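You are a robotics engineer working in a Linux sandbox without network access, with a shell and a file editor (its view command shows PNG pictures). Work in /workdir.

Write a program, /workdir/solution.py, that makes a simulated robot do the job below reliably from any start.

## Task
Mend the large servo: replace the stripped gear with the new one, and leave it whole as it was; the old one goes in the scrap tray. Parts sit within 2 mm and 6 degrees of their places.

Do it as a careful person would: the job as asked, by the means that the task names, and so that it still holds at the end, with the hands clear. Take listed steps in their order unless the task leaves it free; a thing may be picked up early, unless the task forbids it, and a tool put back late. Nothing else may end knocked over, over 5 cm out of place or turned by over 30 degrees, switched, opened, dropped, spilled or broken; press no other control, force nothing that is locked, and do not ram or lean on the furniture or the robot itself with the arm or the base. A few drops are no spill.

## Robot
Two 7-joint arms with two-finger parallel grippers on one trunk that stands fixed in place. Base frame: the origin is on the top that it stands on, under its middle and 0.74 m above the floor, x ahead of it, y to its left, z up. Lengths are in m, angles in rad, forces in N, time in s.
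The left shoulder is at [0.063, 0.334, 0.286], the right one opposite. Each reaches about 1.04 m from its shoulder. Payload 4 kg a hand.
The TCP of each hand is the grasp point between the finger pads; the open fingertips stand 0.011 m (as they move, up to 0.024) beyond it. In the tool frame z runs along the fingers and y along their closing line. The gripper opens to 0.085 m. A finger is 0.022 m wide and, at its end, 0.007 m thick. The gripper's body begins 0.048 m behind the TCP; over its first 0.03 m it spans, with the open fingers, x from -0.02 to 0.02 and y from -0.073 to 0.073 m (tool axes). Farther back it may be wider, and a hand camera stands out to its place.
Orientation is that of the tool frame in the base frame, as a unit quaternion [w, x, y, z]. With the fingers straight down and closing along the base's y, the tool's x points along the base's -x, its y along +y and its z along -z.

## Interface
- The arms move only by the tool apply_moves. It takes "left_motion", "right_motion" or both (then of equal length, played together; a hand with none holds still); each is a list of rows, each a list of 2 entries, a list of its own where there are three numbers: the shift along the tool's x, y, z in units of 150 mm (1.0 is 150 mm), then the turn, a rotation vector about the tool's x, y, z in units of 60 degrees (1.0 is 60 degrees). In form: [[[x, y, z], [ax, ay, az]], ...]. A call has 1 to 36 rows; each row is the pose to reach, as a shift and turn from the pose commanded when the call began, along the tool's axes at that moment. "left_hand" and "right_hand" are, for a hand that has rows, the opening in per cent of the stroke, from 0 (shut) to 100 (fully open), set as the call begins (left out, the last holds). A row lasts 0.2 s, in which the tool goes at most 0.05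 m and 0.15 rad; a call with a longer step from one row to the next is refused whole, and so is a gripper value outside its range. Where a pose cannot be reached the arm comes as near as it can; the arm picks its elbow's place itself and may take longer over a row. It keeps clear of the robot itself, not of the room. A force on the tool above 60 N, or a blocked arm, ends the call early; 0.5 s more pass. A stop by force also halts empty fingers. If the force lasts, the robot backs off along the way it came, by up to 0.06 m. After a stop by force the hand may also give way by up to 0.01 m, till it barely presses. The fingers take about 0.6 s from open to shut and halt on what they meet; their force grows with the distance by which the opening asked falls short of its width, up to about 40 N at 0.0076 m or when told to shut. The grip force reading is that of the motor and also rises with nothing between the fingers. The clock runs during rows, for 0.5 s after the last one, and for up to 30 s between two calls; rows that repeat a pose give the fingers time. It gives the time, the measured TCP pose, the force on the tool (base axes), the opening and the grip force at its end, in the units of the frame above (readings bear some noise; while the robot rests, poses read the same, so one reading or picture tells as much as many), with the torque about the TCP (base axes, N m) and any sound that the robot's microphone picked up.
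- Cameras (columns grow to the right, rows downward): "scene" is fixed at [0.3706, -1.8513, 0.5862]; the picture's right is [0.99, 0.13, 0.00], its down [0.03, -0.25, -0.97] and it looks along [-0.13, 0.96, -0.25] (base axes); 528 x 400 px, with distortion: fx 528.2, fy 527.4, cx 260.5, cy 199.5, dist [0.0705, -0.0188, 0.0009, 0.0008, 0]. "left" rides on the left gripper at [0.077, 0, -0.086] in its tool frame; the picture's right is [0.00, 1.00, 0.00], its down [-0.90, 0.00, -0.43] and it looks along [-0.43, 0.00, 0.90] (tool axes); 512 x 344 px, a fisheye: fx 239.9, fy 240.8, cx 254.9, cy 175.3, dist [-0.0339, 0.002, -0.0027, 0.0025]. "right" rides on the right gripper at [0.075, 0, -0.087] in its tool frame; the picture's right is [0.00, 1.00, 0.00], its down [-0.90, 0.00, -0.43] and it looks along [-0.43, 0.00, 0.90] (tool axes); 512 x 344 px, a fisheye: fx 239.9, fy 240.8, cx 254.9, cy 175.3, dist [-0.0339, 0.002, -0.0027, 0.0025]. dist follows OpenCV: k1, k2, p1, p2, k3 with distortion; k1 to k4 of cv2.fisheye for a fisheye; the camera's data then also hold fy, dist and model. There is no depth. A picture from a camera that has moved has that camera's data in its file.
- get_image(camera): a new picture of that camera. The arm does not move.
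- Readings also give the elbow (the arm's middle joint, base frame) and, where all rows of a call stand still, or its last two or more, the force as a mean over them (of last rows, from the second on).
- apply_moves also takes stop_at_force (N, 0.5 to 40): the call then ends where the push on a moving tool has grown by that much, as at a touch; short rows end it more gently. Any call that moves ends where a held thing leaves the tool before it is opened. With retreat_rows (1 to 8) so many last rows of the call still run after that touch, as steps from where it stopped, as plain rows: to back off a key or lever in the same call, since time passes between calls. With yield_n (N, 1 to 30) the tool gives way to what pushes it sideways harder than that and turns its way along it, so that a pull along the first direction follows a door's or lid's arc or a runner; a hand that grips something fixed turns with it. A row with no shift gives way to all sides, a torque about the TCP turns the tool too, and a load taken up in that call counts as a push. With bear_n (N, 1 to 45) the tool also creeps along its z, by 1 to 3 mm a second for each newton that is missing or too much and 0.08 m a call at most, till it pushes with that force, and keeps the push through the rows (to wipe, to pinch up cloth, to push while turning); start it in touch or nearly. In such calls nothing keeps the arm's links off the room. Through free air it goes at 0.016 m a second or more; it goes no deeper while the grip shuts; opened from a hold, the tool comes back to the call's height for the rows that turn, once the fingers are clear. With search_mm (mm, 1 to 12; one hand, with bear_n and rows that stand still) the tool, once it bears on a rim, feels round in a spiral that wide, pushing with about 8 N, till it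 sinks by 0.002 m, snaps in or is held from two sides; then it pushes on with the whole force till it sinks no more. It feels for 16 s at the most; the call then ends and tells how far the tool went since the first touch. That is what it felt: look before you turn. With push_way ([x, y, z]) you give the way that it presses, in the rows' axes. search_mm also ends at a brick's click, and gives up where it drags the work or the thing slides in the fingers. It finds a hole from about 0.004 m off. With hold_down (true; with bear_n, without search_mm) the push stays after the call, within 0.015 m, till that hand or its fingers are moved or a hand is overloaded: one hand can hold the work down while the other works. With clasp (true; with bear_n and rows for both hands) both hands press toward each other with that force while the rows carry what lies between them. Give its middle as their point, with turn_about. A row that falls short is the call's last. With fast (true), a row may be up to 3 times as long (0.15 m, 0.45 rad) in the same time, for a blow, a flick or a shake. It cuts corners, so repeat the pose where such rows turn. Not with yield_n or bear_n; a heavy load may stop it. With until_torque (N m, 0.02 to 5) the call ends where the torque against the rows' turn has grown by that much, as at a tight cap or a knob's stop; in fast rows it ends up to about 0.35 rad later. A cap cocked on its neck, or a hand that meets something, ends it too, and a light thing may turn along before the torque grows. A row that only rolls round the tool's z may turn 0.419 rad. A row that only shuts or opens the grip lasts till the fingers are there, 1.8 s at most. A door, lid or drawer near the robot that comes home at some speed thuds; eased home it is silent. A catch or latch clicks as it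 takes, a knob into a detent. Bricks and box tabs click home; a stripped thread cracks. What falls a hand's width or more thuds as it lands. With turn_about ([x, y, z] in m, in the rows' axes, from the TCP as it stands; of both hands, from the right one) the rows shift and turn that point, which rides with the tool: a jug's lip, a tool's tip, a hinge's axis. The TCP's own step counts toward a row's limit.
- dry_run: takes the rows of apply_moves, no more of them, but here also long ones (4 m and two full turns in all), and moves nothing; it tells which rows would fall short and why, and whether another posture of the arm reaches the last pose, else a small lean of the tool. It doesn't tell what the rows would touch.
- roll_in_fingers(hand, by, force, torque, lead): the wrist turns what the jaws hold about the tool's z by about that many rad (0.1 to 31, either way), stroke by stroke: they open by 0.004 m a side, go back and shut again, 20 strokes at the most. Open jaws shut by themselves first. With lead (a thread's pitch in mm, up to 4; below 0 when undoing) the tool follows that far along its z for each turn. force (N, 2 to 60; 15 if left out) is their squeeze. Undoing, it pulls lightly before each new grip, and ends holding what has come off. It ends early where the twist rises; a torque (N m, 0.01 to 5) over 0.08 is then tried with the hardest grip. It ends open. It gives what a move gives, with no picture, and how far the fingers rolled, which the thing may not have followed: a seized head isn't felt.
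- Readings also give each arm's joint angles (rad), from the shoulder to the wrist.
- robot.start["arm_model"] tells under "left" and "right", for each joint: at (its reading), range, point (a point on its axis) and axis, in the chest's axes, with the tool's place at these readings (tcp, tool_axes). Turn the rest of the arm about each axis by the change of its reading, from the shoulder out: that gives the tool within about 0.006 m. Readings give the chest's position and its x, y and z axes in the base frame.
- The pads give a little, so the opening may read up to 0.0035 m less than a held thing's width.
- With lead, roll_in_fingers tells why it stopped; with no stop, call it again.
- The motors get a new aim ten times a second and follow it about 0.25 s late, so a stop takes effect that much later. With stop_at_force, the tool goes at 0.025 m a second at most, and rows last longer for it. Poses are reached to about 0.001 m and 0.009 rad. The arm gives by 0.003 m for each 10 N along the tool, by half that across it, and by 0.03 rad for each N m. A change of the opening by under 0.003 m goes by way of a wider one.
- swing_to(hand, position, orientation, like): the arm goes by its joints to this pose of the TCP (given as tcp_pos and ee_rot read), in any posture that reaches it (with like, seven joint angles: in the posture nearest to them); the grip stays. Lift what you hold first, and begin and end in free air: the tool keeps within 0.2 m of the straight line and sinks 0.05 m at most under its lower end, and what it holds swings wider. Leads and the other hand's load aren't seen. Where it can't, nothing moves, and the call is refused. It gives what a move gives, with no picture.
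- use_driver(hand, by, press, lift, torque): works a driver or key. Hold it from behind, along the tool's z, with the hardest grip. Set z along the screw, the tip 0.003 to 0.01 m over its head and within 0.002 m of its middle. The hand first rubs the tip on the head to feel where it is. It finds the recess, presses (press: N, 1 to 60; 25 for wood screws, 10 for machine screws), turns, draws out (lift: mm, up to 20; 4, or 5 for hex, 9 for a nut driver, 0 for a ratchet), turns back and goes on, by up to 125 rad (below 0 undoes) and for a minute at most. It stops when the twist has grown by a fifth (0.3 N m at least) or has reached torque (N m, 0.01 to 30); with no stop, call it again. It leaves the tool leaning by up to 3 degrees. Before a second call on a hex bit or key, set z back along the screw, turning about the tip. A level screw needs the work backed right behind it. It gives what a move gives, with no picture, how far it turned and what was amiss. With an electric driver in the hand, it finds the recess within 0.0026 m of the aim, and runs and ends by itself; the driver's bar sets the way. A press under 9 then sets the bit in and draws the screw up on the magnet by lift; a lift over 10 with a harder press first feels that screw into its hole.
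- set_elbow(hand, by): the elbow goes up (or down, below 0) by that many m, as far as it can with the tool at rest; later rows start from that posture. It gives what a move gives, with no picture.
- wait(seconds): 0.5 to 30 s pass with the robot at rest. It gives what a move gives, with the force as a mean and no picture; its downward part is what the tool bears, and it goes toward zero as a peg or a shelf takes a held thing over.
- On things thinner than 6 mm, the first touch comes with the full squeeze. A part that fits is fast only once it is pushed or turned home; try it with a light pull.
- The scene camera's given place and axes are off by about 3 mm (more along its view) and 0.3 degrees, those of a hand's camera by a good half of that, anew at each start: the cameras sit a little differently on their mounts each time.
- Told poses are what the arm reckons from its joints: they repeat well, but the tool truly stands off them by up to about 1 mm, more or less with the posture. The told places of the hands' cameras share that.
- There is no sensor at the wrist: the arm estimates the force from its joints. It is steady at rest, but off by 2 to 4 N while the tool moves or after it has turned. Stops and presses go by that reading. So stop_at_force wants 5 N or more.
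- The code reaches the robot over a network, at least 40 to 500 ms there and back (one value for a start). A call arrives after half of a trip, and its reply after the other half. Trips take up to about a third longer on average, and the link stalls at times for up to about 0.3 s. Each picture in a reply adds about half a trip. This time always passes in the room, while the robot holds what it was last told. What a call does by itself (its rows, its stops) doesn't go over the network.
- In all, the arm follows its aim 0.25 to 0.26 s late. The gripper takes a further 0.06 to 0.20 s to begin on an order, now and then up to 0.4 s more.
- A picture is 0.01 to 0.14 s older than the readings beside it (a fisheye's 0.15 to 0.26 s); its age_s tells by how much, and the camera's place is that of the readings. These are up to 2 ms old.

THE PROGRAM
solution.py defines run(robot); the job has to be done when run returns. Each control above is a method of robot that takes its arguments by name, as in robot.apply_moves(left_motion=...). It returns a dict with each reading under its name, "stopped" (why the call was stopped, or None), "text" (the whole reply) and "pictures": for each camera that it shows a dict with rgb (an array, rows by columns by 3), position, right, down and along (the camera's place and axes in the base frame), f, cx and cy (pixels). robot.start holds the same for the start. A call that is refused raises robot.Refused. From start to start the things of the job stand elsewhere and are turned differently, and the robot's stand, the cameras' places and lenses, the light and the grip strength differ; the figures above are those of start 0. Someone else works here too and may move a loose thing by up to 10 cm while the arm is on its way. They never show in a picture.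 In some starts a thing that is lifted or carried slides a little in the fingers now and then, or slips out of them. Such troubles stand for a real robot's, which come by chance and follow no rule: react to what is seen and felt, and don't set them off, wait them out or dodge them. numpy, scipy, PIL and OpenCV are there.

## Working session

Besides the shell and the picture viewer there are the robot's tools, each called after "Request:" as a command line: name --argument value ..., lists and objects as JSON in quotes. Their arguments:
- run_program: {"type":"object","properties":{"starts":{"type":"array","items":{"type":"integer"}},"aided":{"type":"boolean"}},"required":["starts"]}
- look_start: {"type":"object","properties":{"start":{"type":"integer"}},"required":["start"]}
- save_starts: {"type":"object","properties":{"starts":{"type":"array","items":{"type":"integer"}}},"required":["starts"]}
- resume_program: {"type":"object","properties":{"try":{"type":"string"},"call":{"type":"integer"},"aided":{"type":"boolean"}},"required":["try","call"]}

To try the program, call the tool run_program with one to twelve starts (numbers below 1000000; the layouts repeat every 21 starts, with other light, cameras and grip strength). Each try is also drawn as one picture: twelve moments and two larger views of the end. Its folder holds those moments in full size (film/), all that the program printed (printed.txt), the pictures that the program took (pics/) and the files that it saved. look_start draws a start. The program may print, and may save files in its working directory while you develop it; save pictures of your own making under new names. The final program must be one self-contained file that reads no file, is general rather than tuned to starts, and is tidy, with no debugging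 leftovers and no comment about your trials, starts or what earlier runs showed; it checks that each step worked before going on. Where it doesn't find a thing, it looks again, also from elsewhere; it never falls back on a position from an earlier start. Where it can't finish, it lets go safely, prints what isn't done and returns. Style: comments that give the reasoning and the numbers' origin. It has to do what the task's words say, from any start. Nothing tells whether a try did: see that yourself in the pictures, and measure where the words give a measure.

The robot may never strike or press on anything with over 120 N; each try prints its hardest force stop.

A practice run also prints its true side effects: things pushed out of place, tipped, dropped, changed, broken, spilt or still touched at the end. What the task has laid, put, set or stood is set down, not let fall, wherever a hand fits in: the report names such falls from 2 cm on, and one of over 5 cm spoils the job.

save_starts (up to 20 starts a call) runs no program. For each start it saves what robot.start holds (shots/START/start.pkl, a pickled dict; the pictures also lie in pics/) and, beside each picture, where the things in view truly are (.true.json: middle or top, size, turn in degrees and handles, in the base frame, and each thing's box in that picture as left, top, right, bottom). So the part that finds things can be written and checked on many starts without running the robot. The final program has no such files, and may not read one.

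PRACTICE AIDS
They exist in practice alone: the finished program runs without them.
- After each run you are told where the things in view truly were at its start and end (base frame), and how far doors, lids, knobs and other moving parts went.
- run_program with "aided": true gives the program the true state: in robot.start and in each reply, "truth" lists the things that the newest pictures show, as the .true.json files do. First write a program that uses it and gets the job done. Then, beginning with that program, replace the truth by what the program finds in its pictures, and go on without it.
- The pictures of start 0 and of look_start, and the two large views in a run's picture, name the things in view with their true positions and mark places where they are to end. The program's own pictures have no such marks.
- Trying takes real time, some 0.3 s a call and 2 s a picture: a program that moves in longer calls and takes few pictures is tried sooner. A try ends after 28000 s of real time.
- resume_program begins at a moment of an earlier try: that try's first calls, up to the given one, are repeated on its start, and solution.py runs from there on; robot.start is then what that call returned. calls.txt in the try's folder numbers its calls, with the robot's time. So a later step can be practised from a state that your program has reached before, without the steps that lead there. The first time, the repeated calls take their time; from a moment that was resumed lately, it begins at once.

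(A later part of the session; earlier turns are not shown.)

```bash
cd /workdir && cat dev/p7*.py
```

```text
# ======================================================================
# The job
# ======================================================================

CLEARANCE = 0.02         # the fingers come down this much wider than what they take


def pinch(spot, yaws, leans, cants=0.0):
    """Tool poses that have the end of the pads over the spot, and their lowest corner at its height.

    The pads (22 mm wide) touch 4 mm from their end, and the more they lean the nearer to their
    low corner. A cant tips the closing line itself, and one open finger comes down by it.
    """
    aside = -0.007 * np.clip(leans / 0.6, -1, 1)
    rise = (0.011 - np.abs(aside)) * np.abs(np.sin(leans)) + 0.004 * np.cos(leans) + 0.008 * np.abs(cants)
    touch = np.c_[aside, 0 * aside, np.full(len(aside), finger_reach(0.02) - 0.004)]
    axes = turn_z(yaws) @ turn(np.multiply.outer(cants, [1.0, 0.0, 0.0])) @ tool_down(0.0, leans)
    return (Pose(spot, axes) * Pose(-touch)).raised(rise)


def upright_grasps(part, any_way=False):
    """Tool poses, in the part's frame, that hold it as it goes on the servo.

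    To be pressed home it is held within 20 degrees of its axis. Only to get it out of a tight
    place the hand may lean till the camera or the wrist nears the bench.
    """
    leans = np.arange(-4, 7) * 0.175 if any_way else np.arange(-2, 3) * 0.175
    yaws, leans, cants, along = combinations(all_round((48 if any_way else 24) if part.round else 2), leans,
                                             (0, 0.22, -0.22) if any_way else (0,),
                                             (0,) if part.round else (0, 0.012, -0.012))
    return pinch(np.outer(along, [1, 0, 0]) + (part.tips - 0.001 * any_way) * UP, yaws, leans, cants)


def rough_grasps(part, least, most):
    """Grasps for a part that has toppled or is hemmed in, and that can be set down with a lean from least
    to most. Gives for each closing line the tool poses in the part's frame, their costs, and the width met."""
    R, corners = part.pose.R, part.pose.apply(part.corners)
    square = np.cross(R[:, 2], UP) if part.round else R[:, np.argmin(np.abs(R[2, :2]))]
    deep, top = max(part.place[2] - 0.006, lowest(part, part.pose) + 0.002, 0.002), corners[:, 2].max()
    flips, leans, heights = combinations((0, np.pi), np.linspace(-0.75, 1.2, 14), (deep, max(deep, top - 0.007)))
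    for yaw, cant in itertools.product(np.arctan2(*square[1::-1]) + all_round(24)[:12], (0, 0.25, -0.25, 0.5, -0.5)):
        line = (turn_z(yaw) @ turn([cant, 0, 0]))[:, 1]
        span = (corners - part.place) @ line
        spots = (part.place + (span.max() + span.min()) / 2 * line) * [1, 1, 0] + np.outer(heights, UP)
        grasps = part.pose.inverse() * pinch(spots, yaw + flips, leans, cant * np.cos(flips))
        # Held squarely across its axis, it is righted by a lean of the hand: by up to 100 degrees at
        # a time, so from upside down by way of its side. The cover stands safer on its long side.
        own = np.abs(line @ R)
        askew = np.arcsin(min(own[2], 1)) if part.round else np.arccos(min(own[:2].max(), 1)) + 0.2 * own[1]
        # The strain is over 1 where the hand can't lean far enough to set it down upright.
        off_middle = np.arccos(np.clip(grasps.R[:, 2] @ tool_down(0.0, (least + most) / 2)[2], -1, 1))
        strain = 1 + off_middle - (most - least) / 2
        # A cant, or a hold on no more than its top, is for the tightest places; least of all where that top tapers.
        taper = np.ptp(span[corners[:, 2] > top - 0.0065]) - np.ptp(span[corners[:, 2] > top - 0.002])
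        makeshift = 25 * abs(cant) + (heights > deep) * (6 + 16 * ramp(taper, 0.001, 0.005))
        yield grasps, 8 + 4 * strain ** 2 + 2 * leans ** 2 + 20 * min(askew, 0.7) + makeshift, np.ptp(span)


# Grasps of one width by one arm: tool poses in the part's frame, the ways that they are come at
# from, the poses that this begins at, and their efforts. sure: it is known how the part will be held.
Offer = namedtuple("Offer", "arm grasps ways hovers efforts width opening sure")


class Job:
    def __init__(self, robot):
        self.servo, self.tray = make_servo(), make_tray()
        self.wheel, self.cover, self.output, self.stripped, self.new = self.parts = make_parts()
        for part in self.parts[:4]:
            part.seated = True
        self.bench = Bench([self.servo, self.tray, *self.parts])
        self.link = Link(robot)
        left, right = self.arms = [Arm(self.link, name, self.bench) for name in ("left", "right")]
        left.other, right.other = right, left
        self.scout = Scout(self.link, self.bench, self.arms)
        self.groping = False             # a middle gear is being felt for on the deck
        self.over_tray = False           # the stripped gear has left the fingers over the tray

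    @property
    def main(self):
        """The arm that does all work on the servo; the other one only fetches and carries."""
        return self.arms[0]

    @property
    def holding(self):
        return any(arm.part is not None for arm in self.arms)

    def seat(self, part):
        return self.servo.pose * part.seat

    def seats(self, part):
        """What was taken off goes back turned as it was; the new gear may go on any way round."""
        return self.seat(part) * Pose(0 * UP, turn_z(all_round(24 if part is self.new else 1)))

    def over_servo(self, pose):
        return apart(pose, self.servo.pose) < 0.06 and pose.p[2] > 0.04

    # ---- choosing grasps

    def effort_at_seat(self, arm, part, tools, opening=None):
        # Held off its middle, a part is more easily twisted out of true.
        effort = arm.effort(tools, opening or part.grip + CLEARANCE, tips_fit=True) + 50 * apart(tools, self.seat(part))
        if part in (self.stripped, self.new):
            # The middle gear has the motor's pinion on one side and a pin on the other:
            # the fingers fit in only across the servo, within 15 degrees.
            effort[np.abs(tools.R[:, :, 1] @ self.servo.pose.R[:, 0]) > 0.27] = np.inf
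        return effort

    def offer(self, arm, part, grasps, costs, width, clearance=CLEARANCE, sure=True):
        """From its seat a part is drawn straight up; elsewhere the hand comes and goes along its fingers."""
        tools, opening = part.pose * grasps, min(width + clearance, STROKE)
        ways = np.where(part.seated, UP, -tools.axis)
        if part.seated:
            efforts = self.effort_at_seat(arm, part, tools, opening)
        else:
            efforts = arm.effort(tools, opening, ways) + 50 * apart(tools, part.pose)
        return Offer(arm, grasps, ways, tools.shifted(LIFT * ways), efforts + costs, width, opening, sure)

    def leans_to_land(self, arm, part):
        """The least and the most that the hand can lean as it sets the part down on a free place."""
        spots, _ = self.parking_spots(part, arm, self.main)
        yaws, leans = combinations(all_round(12), np.arange(-3, 6) * 0.25)
        can = np.zeros(len(leans), bool)
        for spot in spots:
            tools = pinch(spot + part.middle / 2, yaws, leans)
            can |= np.isfinite(arm.effort(tools, min(2 * part.radius + CLEARANCE, STROKE), tips_fit=True))
        return leans[can].min(initial=0), leans[can].max(initial=0)

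    def offers_to_move(self, arm, part):
        """All ways to get hold of the part."""
        grasps = upright_grasps(part, any_way=not part.seated)
        # With a lean or a cant, less of the pads lies on the part.
        costs = 6 * (np.pi - grasps.tilt) + 14 * np.abs(grasps.R[:, 2, 1])
        if self.groping:                 # just over the deck, and wide enough for a gear at its edge
            return [self.offer(arm, part, grasps.raised(0.002 - part.tips), costs, 0.036, sure=False)]
        if part.seated:
            return [self.offer(arm, part, grasps, costs, part.grip)]
        if not part.round:               # held the same way round as for its seat, it can be left ready for that
            mounts, at_seat = self.grasps_to_mount(part)
            costs += 5 * (grasps.R[:, 0, 0] * mounts.R[np.argmin(at_seat), 0, 0] < 0)
        kinds = [(*kind, False) for kind in rough_grasps(part, *self.leans_to_land(arm, part))]
        if part.pose.tilt < 0.9:
            kinds.append((grasps, costs, part.grip, True))
        # Where room is short, the fingers make do with 4 mm a side.
        return [self.offer(arm, part, grasps, costs + extra, width, clearance, sure)
                for grasps, costs, width, sure in kinds for clearance, extra in ((CLEARANCE, 0), (0.008, 3))]

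    def grasps_to_mount(self, part):
        """Upright grasps, and what it costs the main arm to seat the part with each."""
        grasps = upright_grasps(part)
        self.bench.ignored = [other for other in self.parts if other.seated] + [part]     # those above will be off
        at_seat = np.min([self.effort_at_seat(self.main, part, seat * grasps) for seat in self.seats(part)], 0)
        self.bench.ignored = [part]
        if part is self.cover:
            # It is pushed over the shaft with 10 N; on a lever of over 20 mm that can tip it between the pads.
            at_seat += 2 * ramp(OUTPUT_X - grasps.p[:, 0], 0.02, 0.025)
        return grasps, 2 * at_seat

    def offer_to_mount(self, part):
        return self.offer(self.main, part, *self.grasps_to_mount(part), part.grip)

    # ---- taking

    def locate(self, part):
        """Find the part again if it was lost."""
        self.bench.ignored = [part]
        if part.pose is not None:
            return
        seat = self.seat(part)
        over_servo = self.over_servo(part.last_pose)
        # A plain gear can't be told from the dark grey deck by its colour, so it is felt for there, once.
        self.groping = over_servo and part.colour == "plain" and not self.groping
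        if self.groping:
            part.pose, part.seated = seat, True
        elif over_servo and part.colour != "plain":
            part.pose = self.scout.inspect(part, seat.p - 0.003 * UP)
            part.seated = part.pose is not None and part.pose.tilt < 0.2 and apart(part.pose, seat) < 0.004
        if part.pose is None:
            self.scout.find_part(part, part.last_pose.p)

    def pick(self, part, offer):
        """Take the part by one of these grasps. False if there is no clear way to any."""
        arm, on_servo = offer.arm, self.over_servo(part.pose)
        part.misses += 1
        index = arm.travel_to_best(offer.hovers, offer.efforts, offer.opening, part.pose * offer.grasps)
        if index is None:
            return False
        if part.seated:
            self.scout.look(arm)         # for a fresh sight of the free places
        elif not self.scout.confirm(arm, part):
            raise Trouble(f"the {part.name} is no longer where it was")
        tool = part.pose * offer.grasps[index]
        arm.slide(tool.shifted(0.03 * offer.ways[index]))
        arm.feel(0.03, force=10, step=0.005, way=offer.ways[index])
        amiss, leeway = None, 0.003 if offer.sure else 0.006
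        if np.linalg.norm(arm.measured.p - tool.p) > leeway:
            amiss = f"the fingers met something on their way to the {part.name}"
        else:
            arm.set_fingers(0)
            # The pads give, so the opening may read up to 3.5 mm less.
            if not max(offer.sure * (offer.width - 0.004), 0.005) < arm.width < offer.width + leeway:
                amiss = f"the fingers shut to {1000 * arm.width:.1f} mm, which isn't the {part.name}"
        arm.held = arm.measured.inverse() * part.pose
        arm.held = arm.held.shifted([0, -arm.held.apply(part.middle)[1], 0])     # the fingers centre it
        part.lose()
        if amiss:
            arm.set_fingers(offer.opening)
            raise Trouble(amiss)
        arm.part, arm.sure, part.misses, self.groping = part, offer.sure, 0, False
        if on_servo:                     # it may hang on the shaft or a pin
            arm.hover = arm.pose.raised(LIFT)
        arm.back_off()
        return True

    def take(self, part, arms):
        """Have the part in hand, if it can well be done by the first of these arms. Gives the arm."""
        for arm in arms:
            if arm.part is part:
                return arm
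        self.locate(part)
        offers = [offer for arm in arms for offer in self.offers_to_move(arm, part)]
        costs = [(offer.efforts + offer.arm.dislike(offer.hovers)).min() + 8 * arms.index(offer.arm)
                 for offer in offers]
        for index in np.argsort(costs)[:6]:
            if self.pick(part, offers[index]):
                return offers[index].arm
        part.lose()                      # new views may show more room round it
        raise Trouble(f"neither hand can get at the {part.name}")

    # ---- putting

    def parking_spots(self, part, putter, taker):
        """Places with room for the part and the fingers that these arms reach, and their costs."""
        free = self.bench.headroom(GRID[:, :, None] + 0.008 * UP, np.zeros(1))[..., 0] > 0
        # Things get moved, so only what was just seen bare counts, and the place that the part itself leaves.
        free &= np.any(self.scout.bare, 0) | footprint((part.pose or part.last_pose).apply(part.corners), 0.01)
        clear = CELL * ndimage.distance_transform_edt(free)[::4, ::4]
        spots, clear = GRID[::4, ::4][clear > part.radius + 0.012], clear[clear > part.radius + 0.012]
        cost = 10 * np.linalg.norm(spots - self.servo.pose.p, axis=1) + 2 * ramp(clear - part.radius, 0.035, 0.012)
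        # What ends up over the bench's edge, or against the trunk or an arm's foot, is hard to get back.
        cost += 10 * around(self.bench.heights() > 0, 0.12)[cells_under(spots)]
        for pillar in self.bench.pillars:
            cost += 3 * ramp(np.linalg.norm(spots - pillar, axis=1), 0.2, 0.1)
        for arm in {putter, taker} if len(spots) else ():
            reach = [np.isfinite(arm.effort(Pose(spots + 0.03 * UP, tool_down(yaw)), STROKE)) for yaw in all_round(4)]
            cost += np.where(np.any(reach, 0) | (arm is not taker), 10 * ramp(np.sum(reach, 0), 3, 0), np.inf)
        best = np.argsort(cost)[:min(20, np.isfinite(cost).sum())]
        return spots[best], cost[best]

    def landings(self, arm, spots, costs):
        """Tool poses that set the held part down on one of the spots, as upright as can be, and their efforts."""
        part, held = arm.part, arm.held
        upright = np.arctan2(held.axis[0], -held.axis[2]) if abs(held.axis[1]) < 0.6 else 0.0
        leans = np.r_[np.linspace(np.clip(upright, -0.9, 1.3), 0, 7), -0.2, 0.2, -0.4, 0.4, 0.7]
        yaws = arm.pose.yaw + all_round(12 if abs(upright) < 0.4 else 24)      # a low wrist fits in few directions
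        spot, yaw, lean = combinations(range(len(spots)), yaws, np.unique(leans.round(2)))
        axes = Pose(0 * UP, tool_down(yaw, lean))
        tips = fingertips(arm.width)
        bottom = np.minimum(axes[:, None].apply(held.apply(part.corners))[..., 2].min(1),
                            axes[:, None].apply(tips[:, :3])[..., 2].min(1) - 0.005)
        tools = axes.shifted(spots[spot] - axes.apply(held.apply(part.middle)) * [1, 1, 0]).raised(-bottom)
        efforts = arm.effort(tools, min(arm.width + CLEARANCE, STROKE), tips_fit=True)
        if not part.round:               # it has to be left turned so that it can be taken on to its seat
            (grasps, at_seat), landed = self.grasps_to_mount(part), tools * held
            standing = Pose(spots[spot], turn_z(landed.yaw))
            onward = [self.main.effort(standing * grasps[k], part.grip + CLEARANCE) + at_seat[k]
                      for k in np.argsort(at_seat)[:3]]
            efforts += 8 * (np.isinf(onward).all(0) | (landed.tilt > 0.7))
        return tools, efforts + costs[spot] + 15 * np.abs(lean - upright)

    def lay_down(self, arm, spots, costs, into=None):
        """Set the held part down by touch. False if none of the spots can be reached."""
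        if not len(spots):
            return False
        tools, efforts = self.landings(arm, spots, costs)
        index = arm.travel_to_best(tools.raised(LIFT), efforts, onward=tools)
        if index is None:
            return False
        if into is not None and not self.scout.confirm(arm, into):
            raise Trouble(f"the {into.name} is no longer where it was")
        if not arm.feel(LIFT - 0.012, force=10, step=0.005):
            arm.feel(0.02)
        # An early touch may be another thing there; if it comes again, the part hangs lower than was thought.
        if arm.measured.p[2] > tools[index].p[2] + 0.014 and arm.sure:
            arm.sure = False
            raise Trouble(f"the {arm.part.name} met something above its place")
        part, pose = arm.part, arm.measured * arm.held
        part.pose = resting(part, pose.apply(part.middle) * [1, 1, 0], turn_z(pose.yaw))
        if into is not None or not arm.sure or max(pose.tilt, part.last_pose.tilt) > 0.25:
            part.lose()                  # only a look will tell how it has come to rest
        self.let_go(arm)
        return True

    def let_go(self, arm):
        arm.part = None
        arm.set_fingers(arm.width + CLEARANCE / 2)
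        arm.back_off()
        self.bench.ignored = []

    def park(self, arm, taker):
        if not self.lay_down(arm, *self.parking_spots(arm.part, arm, taker)):
            elsewhere = self.servo.pose.p if taker is arm else self.scout.middle
            self.scout.look_at(arm, elsewhere + 0.12 * UP, self.scout.views[-2:])
            raise Trouble(f"there is no free place for the {arm.part.name}")

    def insert(self, arm, part, goal):
        """Lower the held part onto its pin or shaft till it is home."""
        def height():
            return arm.measured.p[2] - goal.p[2]

        def home(within):
            return self.link.snaps > snaps if part.snaps else height() < within

        snaps = self.link.snaps
        arm.feel(LIFT - part.engages - 0.005, force=10, step=0.005)
        for _ in range(4):
            # The arm stops up to 1 mm off its aim, and reads that well.
            arm.slide(arm.pose.shifted((goal.p - arm.measured.p) * [1, 1, 0]))
            arm.feel(height() + 0.007)
            if home(0.0015):
                return
            arm.search()
            # Anywhere but on its pin a gear stands 12 mm or more too high. Less than that
            # under the search's push means that it has slid down in the fingers.
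            if home(0.007):
                return
            # The cover catches three times (on the shaft's tip, its shoulder and the deck's edge),
            # and feeling round drags it aside, so each time it starts from the middle again.
            arm.slide(goal.raised(height() + 0.003), 0.002)
        arm.sure = False
        raise Trouble(f"the {part.name} doesn't go home")

    def press(self, part, spot):
        """Push on this spot of a seated part with shut fingers. 6 N snaps it home, if it isn't yet."""
        # The closing line lies across the servo, so that the fingers' backs keep off the wheel.
        yaws, leans = combinations(np.add.outer(all_round(2), (0, 0.26, -0.26, 0.52, -0.52)).ravel(),
                                   np.arange(-2, 3) * 0.175)
        tools = part.pose * pinch(np.array(spot), yaws, leans)
        for arm in self.arms:
            if arm.travel_to_best(tools.raised(LIFT), arm.effort(tools, 0.0, tips_fit=True), 0.0) is not None:
                if not arm.feel(LIFT - 0.008, force=10, step=0.005):
                    arm.feel(0.016, force=10)
                arm.back_off()
                return

    # ---- the steps; each gives True once it is done, and is called again till then

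    def find_servo(self):
        if self.servo.pose is None:
            self.scout.survey()
            self.scout.find_servo(self.servo, self.cover, self.wheel)
        efforts = [sum(self.effort_at_seat(arm, part, self.seat(part) * upright_grasps(part)).min()
                       for part in self.parts[:4]) for arm in self.arms]
        if not np.isfinite(min(efforts)):
            self.servo.lose()
            raise Trouble("neither arm can work on the servo")
        # Changing the arm costs new pictures, so the other one has to be clearly better.
        if efforts[1] + 2 < efforts[0]:
            self.arms.reverse()
        for part in self.parts[:4]:
            part.pose = self.seat(part)
        return True

    def measure_servo(self):
        self.scout.calibrate(self.main, self.servo, self.cover, self.wheel)
        for part in self.parts[:4]:
            part.pose = self.seat(part)
        return True

    def find_loose_things(self):
        views = self.scout.views
        if self.tray.pose is None:
            self.scout.find_tray(self.tray, self.servo.pose.p, views)
        self.scout.find_part(self.new, self.servo.pose.p, views)
        return True

    def lay_ready(self, part):
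        """Have the part stand on the bench, where the main arm can take it to its seat."""
        if not self.holding:
            self.locate(part)
            standing = part.pose.tilt < 0.01 and abs(part.pose.p[2]) < 0.001
            # Where it has been missed twice, it is first moved to a better place by any grasp that will do.
            if standing and part.misses < 2 and np.isfinite(self.offer_to_mount(part).efforts).any():
                return True
        self.park(self.take(part, self.arms), self.main)
        return False

    def scrap(self, part):
        if self.tray.pose is None:
            self.scout.find_tray(self.tray, self.tray.last_pose.p)
        if part.pose is None and not self.holding:
            self.over_tray |= apart(part.last_pose, self.tray.pose) < 0.08
            if self.over_tray and self.scout.sees_gear_in(self.tray):
                return True
        # Its floor measures 92 by 72 mm; the open fingers need 25 mm on either side.
        offsets = np.array(list(itertools.product((0, -0.02, 0.02), (0, -0.01, 0.01), [TRAY_FLOOR])))
        grasps = self.tray.pose.raised(TRAY_FLOOR) * upright_grasps(part)
        arms = sorted(self.arms, key=lambda arm: np.isinf(arm.effort(grasps, 0.03, tips_fit=True)).all())
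        arm = self.take(part, arms)
        if not self.lay_down(arm, self.tray.pose.apply(offsets), 100 * np.hypot(*offsets[:, :2].T), self.tray):
            self.park(arm, arm.other)
        return False

    def mount(self, part, *beneath):
        """beneath: the parts that it goes over, from the top down. One that has come off goes back first."""
        if beneath and not beneath[0].seated:
            self.mount(*beneath)
            return False
        # After a failed attempt the part is still in hand. It is then set down and taken anew,
        # which also puts it straight if it had slid in the fingers.
        if not self.lay_ready(part):
            return False
        # A gear that has slid far can feel home beside its pin, and a cover that is lifted askew takes one along.
        if beneath and not self.scout.sees_seated(beneath[0], self.servo):
            beneath[0].lose()
            raise Trouble(f"the {beneath[0].name} isn't seen in its place")
        if not self.pick(part, self.offer_to_mount(part)):
            return False
        arm = self.main
        tools = self.seats(part) * arm.held.inverse()
        index = arm.travel_to_best(tools.raised(LIFT), self.effort_at_seat(arm, part, tools, arm.width + CLEARANCE / 2))
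        if index is None:
            raise Trouble("there is no clear way to the servo")
        self.insert(arm, part, tools[index])
        part.pose, part.seated = self.seat(part), True
        self.let_go(arm)
        return True

    def make_fast(self):
        """The push on the wheel can spring the cover. All is fast once each pop has had its snap."""
        for part, spot in ((self.cover, (-0.02, 0, 0.0235)), (self.wheel, (0, 0, 0.0155))):
            self.press(part, spot)
            if self.link.snaps >= self.link.pops:
                return True
        raise Trouble("the cover or the wheel was heard to come loose")

    def look_over(self):
        """The servo has to look as it did before it was opened."""
        views = self.scout.look_round(self.cover.place, 1)
        for part in (self.cover, self.wheel):
            if not views or agreement(views, part, self.seat(part)) < 0.45:
                raise Trouble(f"the {part.name} isn't seen in its place")
        return True

    def clear_away(self):
        """Set down whatever is still held, and take the hands away."""
        for arm in self.arms:
            if arm.part is not None and not self.lay_down(arm, *self.parking_spots(arm.part, arm, arm)):
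                arm.hover = arm.pose     # with no free place in reach, it goes down by touch where it is
                arm.feel(arm.pose.p[2])
                self.let_go(arm)
        for arm in self.arms:
            arm.go_home()
        return True

    def persist(self, step, *parts):
        last = "it doesn't come to lie as it should"
        for arm in self.arms:
            arm.choice, arm.shunned = None, []
        for _ in range(20):
            try:
                for arm in self.arms:
                    if arm.part is None and arm.width < 0.005:     # shut, maybe on a pin
                        arm.set_fingers(CLEARANCE)
                    arm.back_off()
                if step(*parts):
                    return
            except Missing:
                raise
            except Trouble as trouble:
                print(f"Trying again: {trouble}.")
                last = trouble
                for arm in self.arms:
                    arm.shun_last_choice()
        raise Trouble(last)

    def mend(self):
        """Gives a line for each thing that isn't done."""
        # Everything is found before the servo is opened. The rest follows the leaflet.
        steps = [("finding the servo", self.find_servo),
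                 ("measuring the servo's place", self.measure_servo),
                 ("finding the tray and the new gear", self.find_loose_things)]
        steps += [(f"taking off the {part.name}", self.lay_ready, part) for part in self.parts[:3]]
        scrapping = ("putting the stripped gear in the tray", self.scrap, self.stripped)
        steps += [scrapping]
        stack = [self.wheel, self.cover, self.output, self.new]
        steps += [(f"fitting the {stack[top].name}", self.mount, *stack[top:]) for top in (3, 2, 1, 0)]
        # At the end the tray is looked into once more, and the old gear fetched if it isn't there.
        steps += [("pressing all home", self.make_fast), ("looking the servo over", self.look_over), scrapping]
        undone = []
        while steps and not undone:
            what, step, *parts = steps.pop(0)
            try:
                self.persist(step, *parts)
            except Trouble as trouble:
                # An old gear that is off its pin but lost is no reason to leave the servo open.
                if not (steps and step == self.scrap and isinstance(trouble, Missing)):
                    undone.append(f"{what} ({trouble})")
        undone += [what for what, *_ in steps]
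        try:
            self.persist(self.clear_away)
        except Trouble as trouble:
            undone.append(f"taking the hands away ({trouble})")
        return undone


def run(robot):
    undone = Job(robot).mend()
    for line in undone:
        print(f"Not done: {line}.")
    if not undone:
        print("The servo is mended, and the stripped gear lies in the scrap tray.")
```

```bash
cd /workdir && cat dev/p6*.py
```

```text
# ======================================================================
# Finding things
# ======================================================================

def presence(views, colour, level):
    """For each cell, how much of this colour the views show at this height over it; near views count most."""
    total, weights = 0.0, 2.0
    for view in views:
        points = GRID + level * UP
        pixels = view.project(points)
        weight = sample(view.seen, pixels) / ((points - view.position) ** 2).sum(2) ** 1.5
        total, weights = total + weight * sample(view.likeness(colour), pixels), weights + weight
    return total / weights


def peak(score, least):
    """The place that scores highest, or None if even that is under the least."""
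    return GRID.reshape(-1, 3)[np.argmax(score)] if score.max() > least else None


def cells_within(radius, spot):
    """The cells this near to the spot."""
    return np.linalg.norm((GRID - spot)[..., :2], axis=2) < radius


def resting(thing, spot, R):
    """The thing turned like this, with its middle over the spot and its lowest point at the spot's height."""
    return Pose(spot - (R @ thing.middle) * [1, 1, 0] - (thing.corners @ R[2]).min() * UP, R)


def lowest(thing, pose):
    return pose.apply(thing.corners)[:, 2].min()


def best_fit(views, thing, guesses, leeway, doubt=lambda pose: 0.0, rivals=()):
    """Fit the most promising guesses. Gives the best of them and the rivals."""
    guesses = sorted(guesses, key=lambda pose: doubt(pose) - agreement(views, thing, pose, roughly=True))
    poses = [fit_thing(views, thing, pose, leeway) for pose in guesses[:10]]
    return max([*rivals, *poses], key=lambda pose: agreement(views, thing, pose) - doubt(pose))


def ways_to_lie(part):
    """Turns of the part, such that a fit gets to any other from one of them."""
    if part.round:
        return [np.eye(3), turn_y(np.pi)] + [turn_z(yaw) @ turn_y(tilt)
                                             for yaw in all_round(8) for tilt in (0.5, 1.0, 1.57, 2.1, 2.6)]
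    skews = [0 * UP, 0.52 * UP, -0.52 * UP, [0.78, 0, 0], [0, 0.78, 0]]
    return [turn(skew) @ R for skew in skews for R in Rotation.create_group("O").as_matrix()]


class Scout:
    """Takes the pictures, keeps the map up to date and finds the things."""

    def __init__(self, link, bench, arms):
        self.link, self.bench, self.arms = link, bench, arms
        self.views, self.bare = [], []   # the newest views, and the cells that the last three showed bare
        self.middle = np.mean([arm.stations(-65).p for arm in arms], 0) * [1, 1, 0]      # of what both arms reach

    def look(self, arm):
        picture = self.link.call("get_image", camera=arm.name)["pictures"][arm.name]
        view = View(picture, arm.measured, arm.width, arm.mount, self.bench.bare_points(),
                    TRUNK + [arm.foot, arm.other.foot])
        self.views, self.bare = self.views[-11:] + [view], self.bare[-2:] + [self.bench.carve(view)]
        return view

    def survey(self):
        """Both hands look at the bench from high up, and find out where they can wait."""
        # No wall stands in the robot, or between its arms and where its hands are.
        self.bench.pillars = [0 * UP] + [arm.foot[0] for arm in self.arms]
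        for arm in self.arms:
            self.bench.no_wall_between(arm.foot[0] + cylinder(0.28, 0, 0))
            self.bench.no_wall_between(arm.stations(0).p + cylinder(0.24, 0, 0))
            self.bench.no_wall_between(arm.pose.p + cylinder(0.22, 0, 0))
        # The arm on whose side both hands stand has to make way first.
        order = sorted(self.arms, key=lambda arm: -arm.side * (arm.pose.p[1] + arm.other.pose.p[1]))
        for arm in order:
            if not arm.take_station():
                # The swing needs more room. Walls run square to a fixed robot, so the whole rectangle is free.
                free = GRID[self.bench.indoors]
                self.bench.no_wall_between(np.array(list(itertools.product(*zip(free.min(0), free.max(0))))))
                arm.take_station()
        for arm in order:
            self.look(arm)
        for arm in order:
            arm.choose_home()
        for arm in order:
            if arm.travel(arm.stations(-55)):
                self.look(arm.other)     # which is at home now
                self.look(arm)

    def look_at(self, arm, point, earlier=()):
        """A close view of the point, from another side than the earlier ones. None if there is none."""
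        yaw, lean, away, aside = combinations(all_round(12), (0, -0.25, 0.25, 0.6), (0.085, 0.13, 0.2, 0.3),
                                              ((0, 0), (0.06, 0), (0, 0.07), (0, -0.07)))
        axes = tool_down(yaw, lean)
        tools = Pose(point - Pose(0 * UP, axes).apply(np.c_[aside, away]), axes)
        sights = unit(tools.apply(CAMERA_IN_TOOL) - point)
        rays = point + sights[:, None] * np.linspace(0.03, 0.15, 7)[:, None]
        hidden = self.bench.headroom(rays, np.full(7, 0.008)) < 0
        for a, b, radius in TRUNK + [arm.foot, arm.other.foot]:
            hidden |= distance_to_segment(rays, a, b) < radius + 0.01
        cost = 12 * away + 3 * np.abs(lean) + 12 * np.hypot(*aside.T) + 2 * hidden.any(1) + 0.5 * hidden.sum(1)
        for view in earlier:
            parallax = np.linalg.norm(sights - unit(view.position - point), axis=1)
            cost += 2 * ramp(parallax, 0.6, 0) + 2 * ramp(np.abs(wrap(yaw - view.tool.yaw)), np.pi / 2, 0)
        opening = STROKE if arm.part is None else None
        cost[arm.room(tools, STROKE, arm.load(opening or arm.width)) < 0.005] = np.inf
        return None if arm.travel_to_best(tools, cost, opening, tools) is None else self.look(arm)

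    def look_round(self, point, count):
        """So many close views of the point, by the first arm that gets there."""
        views = []
        for arm in self.arms:
            while len(views) < count and (view := self.look_at(arm, point, views)):
                views.append(view)
        return views

    def search(self, thing, near, views, score, inspect):
        """Inspect the places that score best, and look from ever farther off till one passes."""
        lookouts = GRID[::30, ::30][self.bench.indoors[::30, ::30]]
        behind = self.bench.heights()[cells_under(np.linspace(near, lookouts, 20))].max(0) > 0.2    # something tall
        lookouts = lookouts[np.argsort(np.linalg.norm(lookouts - near, axis=1) + behind)[:12]]
        # Each with its count of views. If a first glance doesn't show it, it most likely lies behind something there.
        lookouts = [(near * [1, 1, 0], 1), (near * [1, 1, 0], 3)] + [(lookout, 1) for lookout in lookouts]
        tried, fresh = [], []
        while len(tried) < 12:
            # The pictures of parts on the leaflet lie on something tall; what has fallen, on a spot seen bare.
            likely = (ramp(around(self.bench.heights() < 0.13, 0.1), 0.3, 0.7)
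                      * (1 + 0.5 * around(self.bench.carved == 0, 0.01))
                      * ramp(np.linalg.norm(GRID - near, axis=2), 1.5, 0.1))
            for spot in tried:
                likely[cells_within(0.03, spot)] *= 0.35
            # A faint spot is worth a close look only once the wide looks have shown nothing better.
            spot = peak(score(views) * likely, 0.2 + 0.015 * len(lookouts)) if views else None
            if spot is not None:
                tried.append(spot)
                thing.pose = inspect(spot)
                if thing.pose is not None:
                    return
            elif lookouts:
                lookout, count = lookouts.pop(0)
                views = fresh = fresh + self.look_round(lookout + 0.07 * UP, count)
            else:
                break
        raise Missing(f"the {thing.name} is nowhere to be seen")

    def find_servo(self, servo, cover, wheel):
        """A red box with blue round it, and a yellow wheel that tells its ends apart."""
        members = [(cover, cover.seat), (wheel, wheel.seat)]

        def score(views):
            red = around(presence(views, "red", 0.065), 0.025)
            return 4 * red * ramp(around(presence(views, "blue", 0.005), 0.06), 0.02, 0.12)

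        def inspect(spot):
            self.arms.sort(key=lambda arm: abs(np.linalg.norm(spot - arm.foot[0]) - 0.45))
            views = self.look_round(spot + 0.065 * UP, 2)
            if len(views) < 2 or (spot := peak(score(views) * cells_within(0.08, spot), 0.15)) is None:
                return None
            # The wheel hides one end of the cover, so the reddest spot lies up to 20 mm toward the other.
            guesses = [Pose(spot, turn_z(yaw)) * Pose([x, 0, 0]) for yaw in all_round(8) for x in (0, 0.015)]
            poses = [fit(views, members, guess, ON_A_LEVEL, 0.015) for guess in guesses]
            scores = [min(agreement(views, part, pose * seat) for part, seat in members) for pose in poses]
            return poses[np.argmax(scores)] if max(scores) > 0.45 else None

        self.search(servo, self.middle, self.views, score, inspect)

    def calibrate(self, arm, servo, cover, wheel):
        """Seen from three sides, the servo shows both where it is and how the camera really sits."""
        point = servo.pose.p + 0.065 * UP
        views = [view for view in self.views
                 if view.mount is arm.mount and np.linalg.norm(view.tool.p - point) < 0.12]
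        while len(views) < 3 and (view := self.look_at(arm, point, views)):
            views.append(view)
        if len(views) < 2:
            raise Trouble("the servo can't be seen from near")
        servo.pose = fit(views, [(cover, cover.seat), (wheel, wheel.seat)], servo.pose, ON_A_LEVEL, mount=arm.mount)
        wheel.seat = servo.pose.inverse() * fit_ring(views, wheel, servo.pose * wheel.seat)

    def find_tray(self, tray, near, views=()):
        def score(views):
            steel = presence(views, tray.colour, 0.012)
            return around(steel, 0.035) - 1.5 * around(steel, 0.085, 0.07)

        def inspect(spot):
            views = self.unhidden(self.look_round(spot + 0.06 * UP, 2), tray, 0.012)
            if len(views) < 2 or (spot := peak(score(views) * cells_within(0.05, spot), 0.15)) is None:
                return None
            pose = best_fit(views, tray, [Pose(spot, turn_z(yaw / 2)) for yaw in all_round(8)], ON_A_LEVEL)
            return pose if agreement(views, tray, pose) > 0.7 else None

        self.search(tray, near, views, score, inspect)

    def part_score(self, views, part, floor=0.0):
        """For each cell, how much it looks like a patch of the part's colour and size."""
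        level = floor + part.middle[2] + 0.003
        like = presence(self.unhidden(views, part, level), part.colour, level)
        return around(like, 0.8 * part.half_width) - 1.5 * around(like, part.radius + 0.02, part.radius + 0.008)

    def unhidden(self, views, thing, level):
        """The views, less what the other things hide of this one at this height. On the servo it
        lies on top of them all, and the tray hides only what can't be told from its steel."""
        others = [other for other in self.bench.known(but=[thing])
                  if level < DECK and (thing.colour == "plain" or other.colour != "steel")]
        # It may lie on the servo's base plate, 6 mm up; but of a look-alike nothing at all may show.
        alike = [other for other in others if other.colour == thing.colour]
        return [view.past(others, max(level, 0.007)).past(alike, 0.0) for view in views]

    def find_part(self, part, near, views=()):
        self.search(part, near, views, lambda some: self.part_score(some, part), lambda spot: self.inspect(part, spot))

    def inspect(self, part, spot):
        """How the part lies within 4 cm of this spot, by three close views; None if it isn't there."""
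        floor = spot[2]
        views = self.look_round(spot + 0.01 * UP, 3)
        if len(views) < 2:
            return None
        spot = peak(self.part_score(views, part, floor) * cells_within(0.04, spot), 0.15)
        if spot is None:
            return None
        views = self.unhidden(views, part, floor + part.middle[2])
        rim = cells_within(part.radius + 0.015, spot) & ~cells_within(part.radius + 0.005, spot)
        alone = ramp(np.any(self.bare[-len(views):], 0)[rim].mean(), 0.6, 0.85)
        was = part.last_pose.R if part.last_pose else np.eye(3)

        def doubt(pose):
            """From above, upright and upside down look much alike; but nothing sinks into what
            bears it, and with bare bench all round it, it has nothing else to lie on."""
            height = lowest(part, pose) - floor
            change = pose.tilt if part.round else np.linalg.norm(turn_of(pose.R @ was.T))
            return 0.005 * change + 0.2 * ramp(height, -0.002, -0.008) + 0.2 * alone * ramp(height, 0.003, 0.009)

        turns, heights = ways_to_lie(part), floor + np.array([0, 0.012, 0.024] if floor else [0])
        guesses = [resting(part, spot + height * UP, R) for R in turns for height in heights]
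        pose = best_fit(views, part, guesses, ANY_WAY, doubt)
        # A fit finds the middle even where it has the turn wrong, so all turns are tried again
        # from there; the flipped ones get a round of their own, as they have much the same outline.
        for some in (turns, [R for R in turns if R[2, 2] < -0.4], turns):
            guesses = [pose * Pose(part.middle - R @ part.middle, R) for R in some]
            pose = best_fit(views, part, guesses, ANY_WAY, doubt, [pose])
        # Look-alikes score up to 0.65, but don't turn up on a spot that was bare before. Nor does a part float.
        was_bare = self.bench.carved[cells_under(pose.apply(part.middle))] == 0
        match = agreement(views, part, pose)
        if match < (0.6 if was_bare else 0.7) or not -0.015 < lowest(part, pose) - floor < 0.045:
            return None
        for other in self.bench.known(but=[part]):
            # In the hand's shadow the new gear is as dark as the old one, so they are told apart by their places.
            if other.colour == part.colour and np.linalg.norm(other.place - pose.apply(part.middle)) < 0.015:
                return None
            # The wheel and the brass gear have one colour, and someone may have moved the other one here.
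            if other.colour == part.colour == "yellow" and not other.seated:
                standing = fit_thing(views, other, resting(other, spot, other.pose.R), ON_A_LEVEL)
                if agreement(views, other, standing) > match:
                    other.pose = standing
                    return None
        if part.round:       # where its turn doesn't show, that is taken to be what it was
            pose.R = was @ turn(tip_over(was.T @ pose.axis))
        # A free fit is good to about 7 degrees and 3 mm, so within 0.2 rad and 5 mm it stands on the bench.
        if pose.tilt < 0.2 and pose.p[2] < 0.005:
            pose = fit_thing(views, part, resting(part, pose.p * [1, 1, 0], turn_z(pose.yaw)), ON_A_LEVEL)
        return fit_ring(views, part, pose)

    def confirm(self, arm, thing):
        """Look whether the thing still lies where it is believed to, and refine that."""
        view, = self.unhidden([self.look(arm)], thing, thing.place[2])
        if view.agreement(thing, thing.pose)[1] < 0.5:
            return True          # it is hidden from here; the fingers will tell
        pose = fit_thing([view], thing, thing.pose, ON_A_LEVEL, reach=0.006)
        if agreement([view], thing, pose) > (0.68 if pose.tilt < 0.01 else 0.55):     # toppled, it shades itself
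            thing.pose = fit_ring([view], thing, pose)
            return True
        thing.lose()
        return False

    def sees_seated(self, part, servo):
        """Whether the part shows in its seat. In doubt it is looked at from up to three sides."""
        views = []
        while len(views) < 3 and (view := self.look_at(self.arms[0], part.place, views)):
            views.append(view.against_deck(servo))
            if agreement(views, part, part.pose) > 0.6:
                return True
        return False

    def sees_gear_in(self, tray):
        """A grey gear has the colour of the steel, but its teeth stand out from the smooth floor."""
        views = self.unhidden(self.look_round(tray.pose.p + 0.04 * UP, 2), tray, 0.012)
        if not views or agreement(views, tray, tray.pose) < 0.6:
            tray.lose()
            raise Trouble(f"the {tray.name} is no longer where it was")
        floor = tray.pose.apply(0.001 * np.dstack(np.meshgrid(np.arange(-36, 37), np.arange(-26, 27), 8)))
        for view in views:
            pixels = view.project(floor)
            shade = np.log(sample(view.bright, pixels) + 0.1)
            # Spots and corners curve both ways, a streak of light only one way.
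            xx, yy, xy = (ndimage.gaussian_filter(shade, 1.5, order, mode="nearest")
                          for order in ((2, 0), (0, 2), (1, 1)))
            spots = np.sqrt(np.abs(xx * yy - xy ** 2)) * ndimage.minimum_filter(sample(view.seen, pixels), 11)
            if ndimage.gaussian_filter(spots, 4).max() > 0.0135:     # empty: up to 0.010; with a gear: from 0.018
                return True
        return False
```

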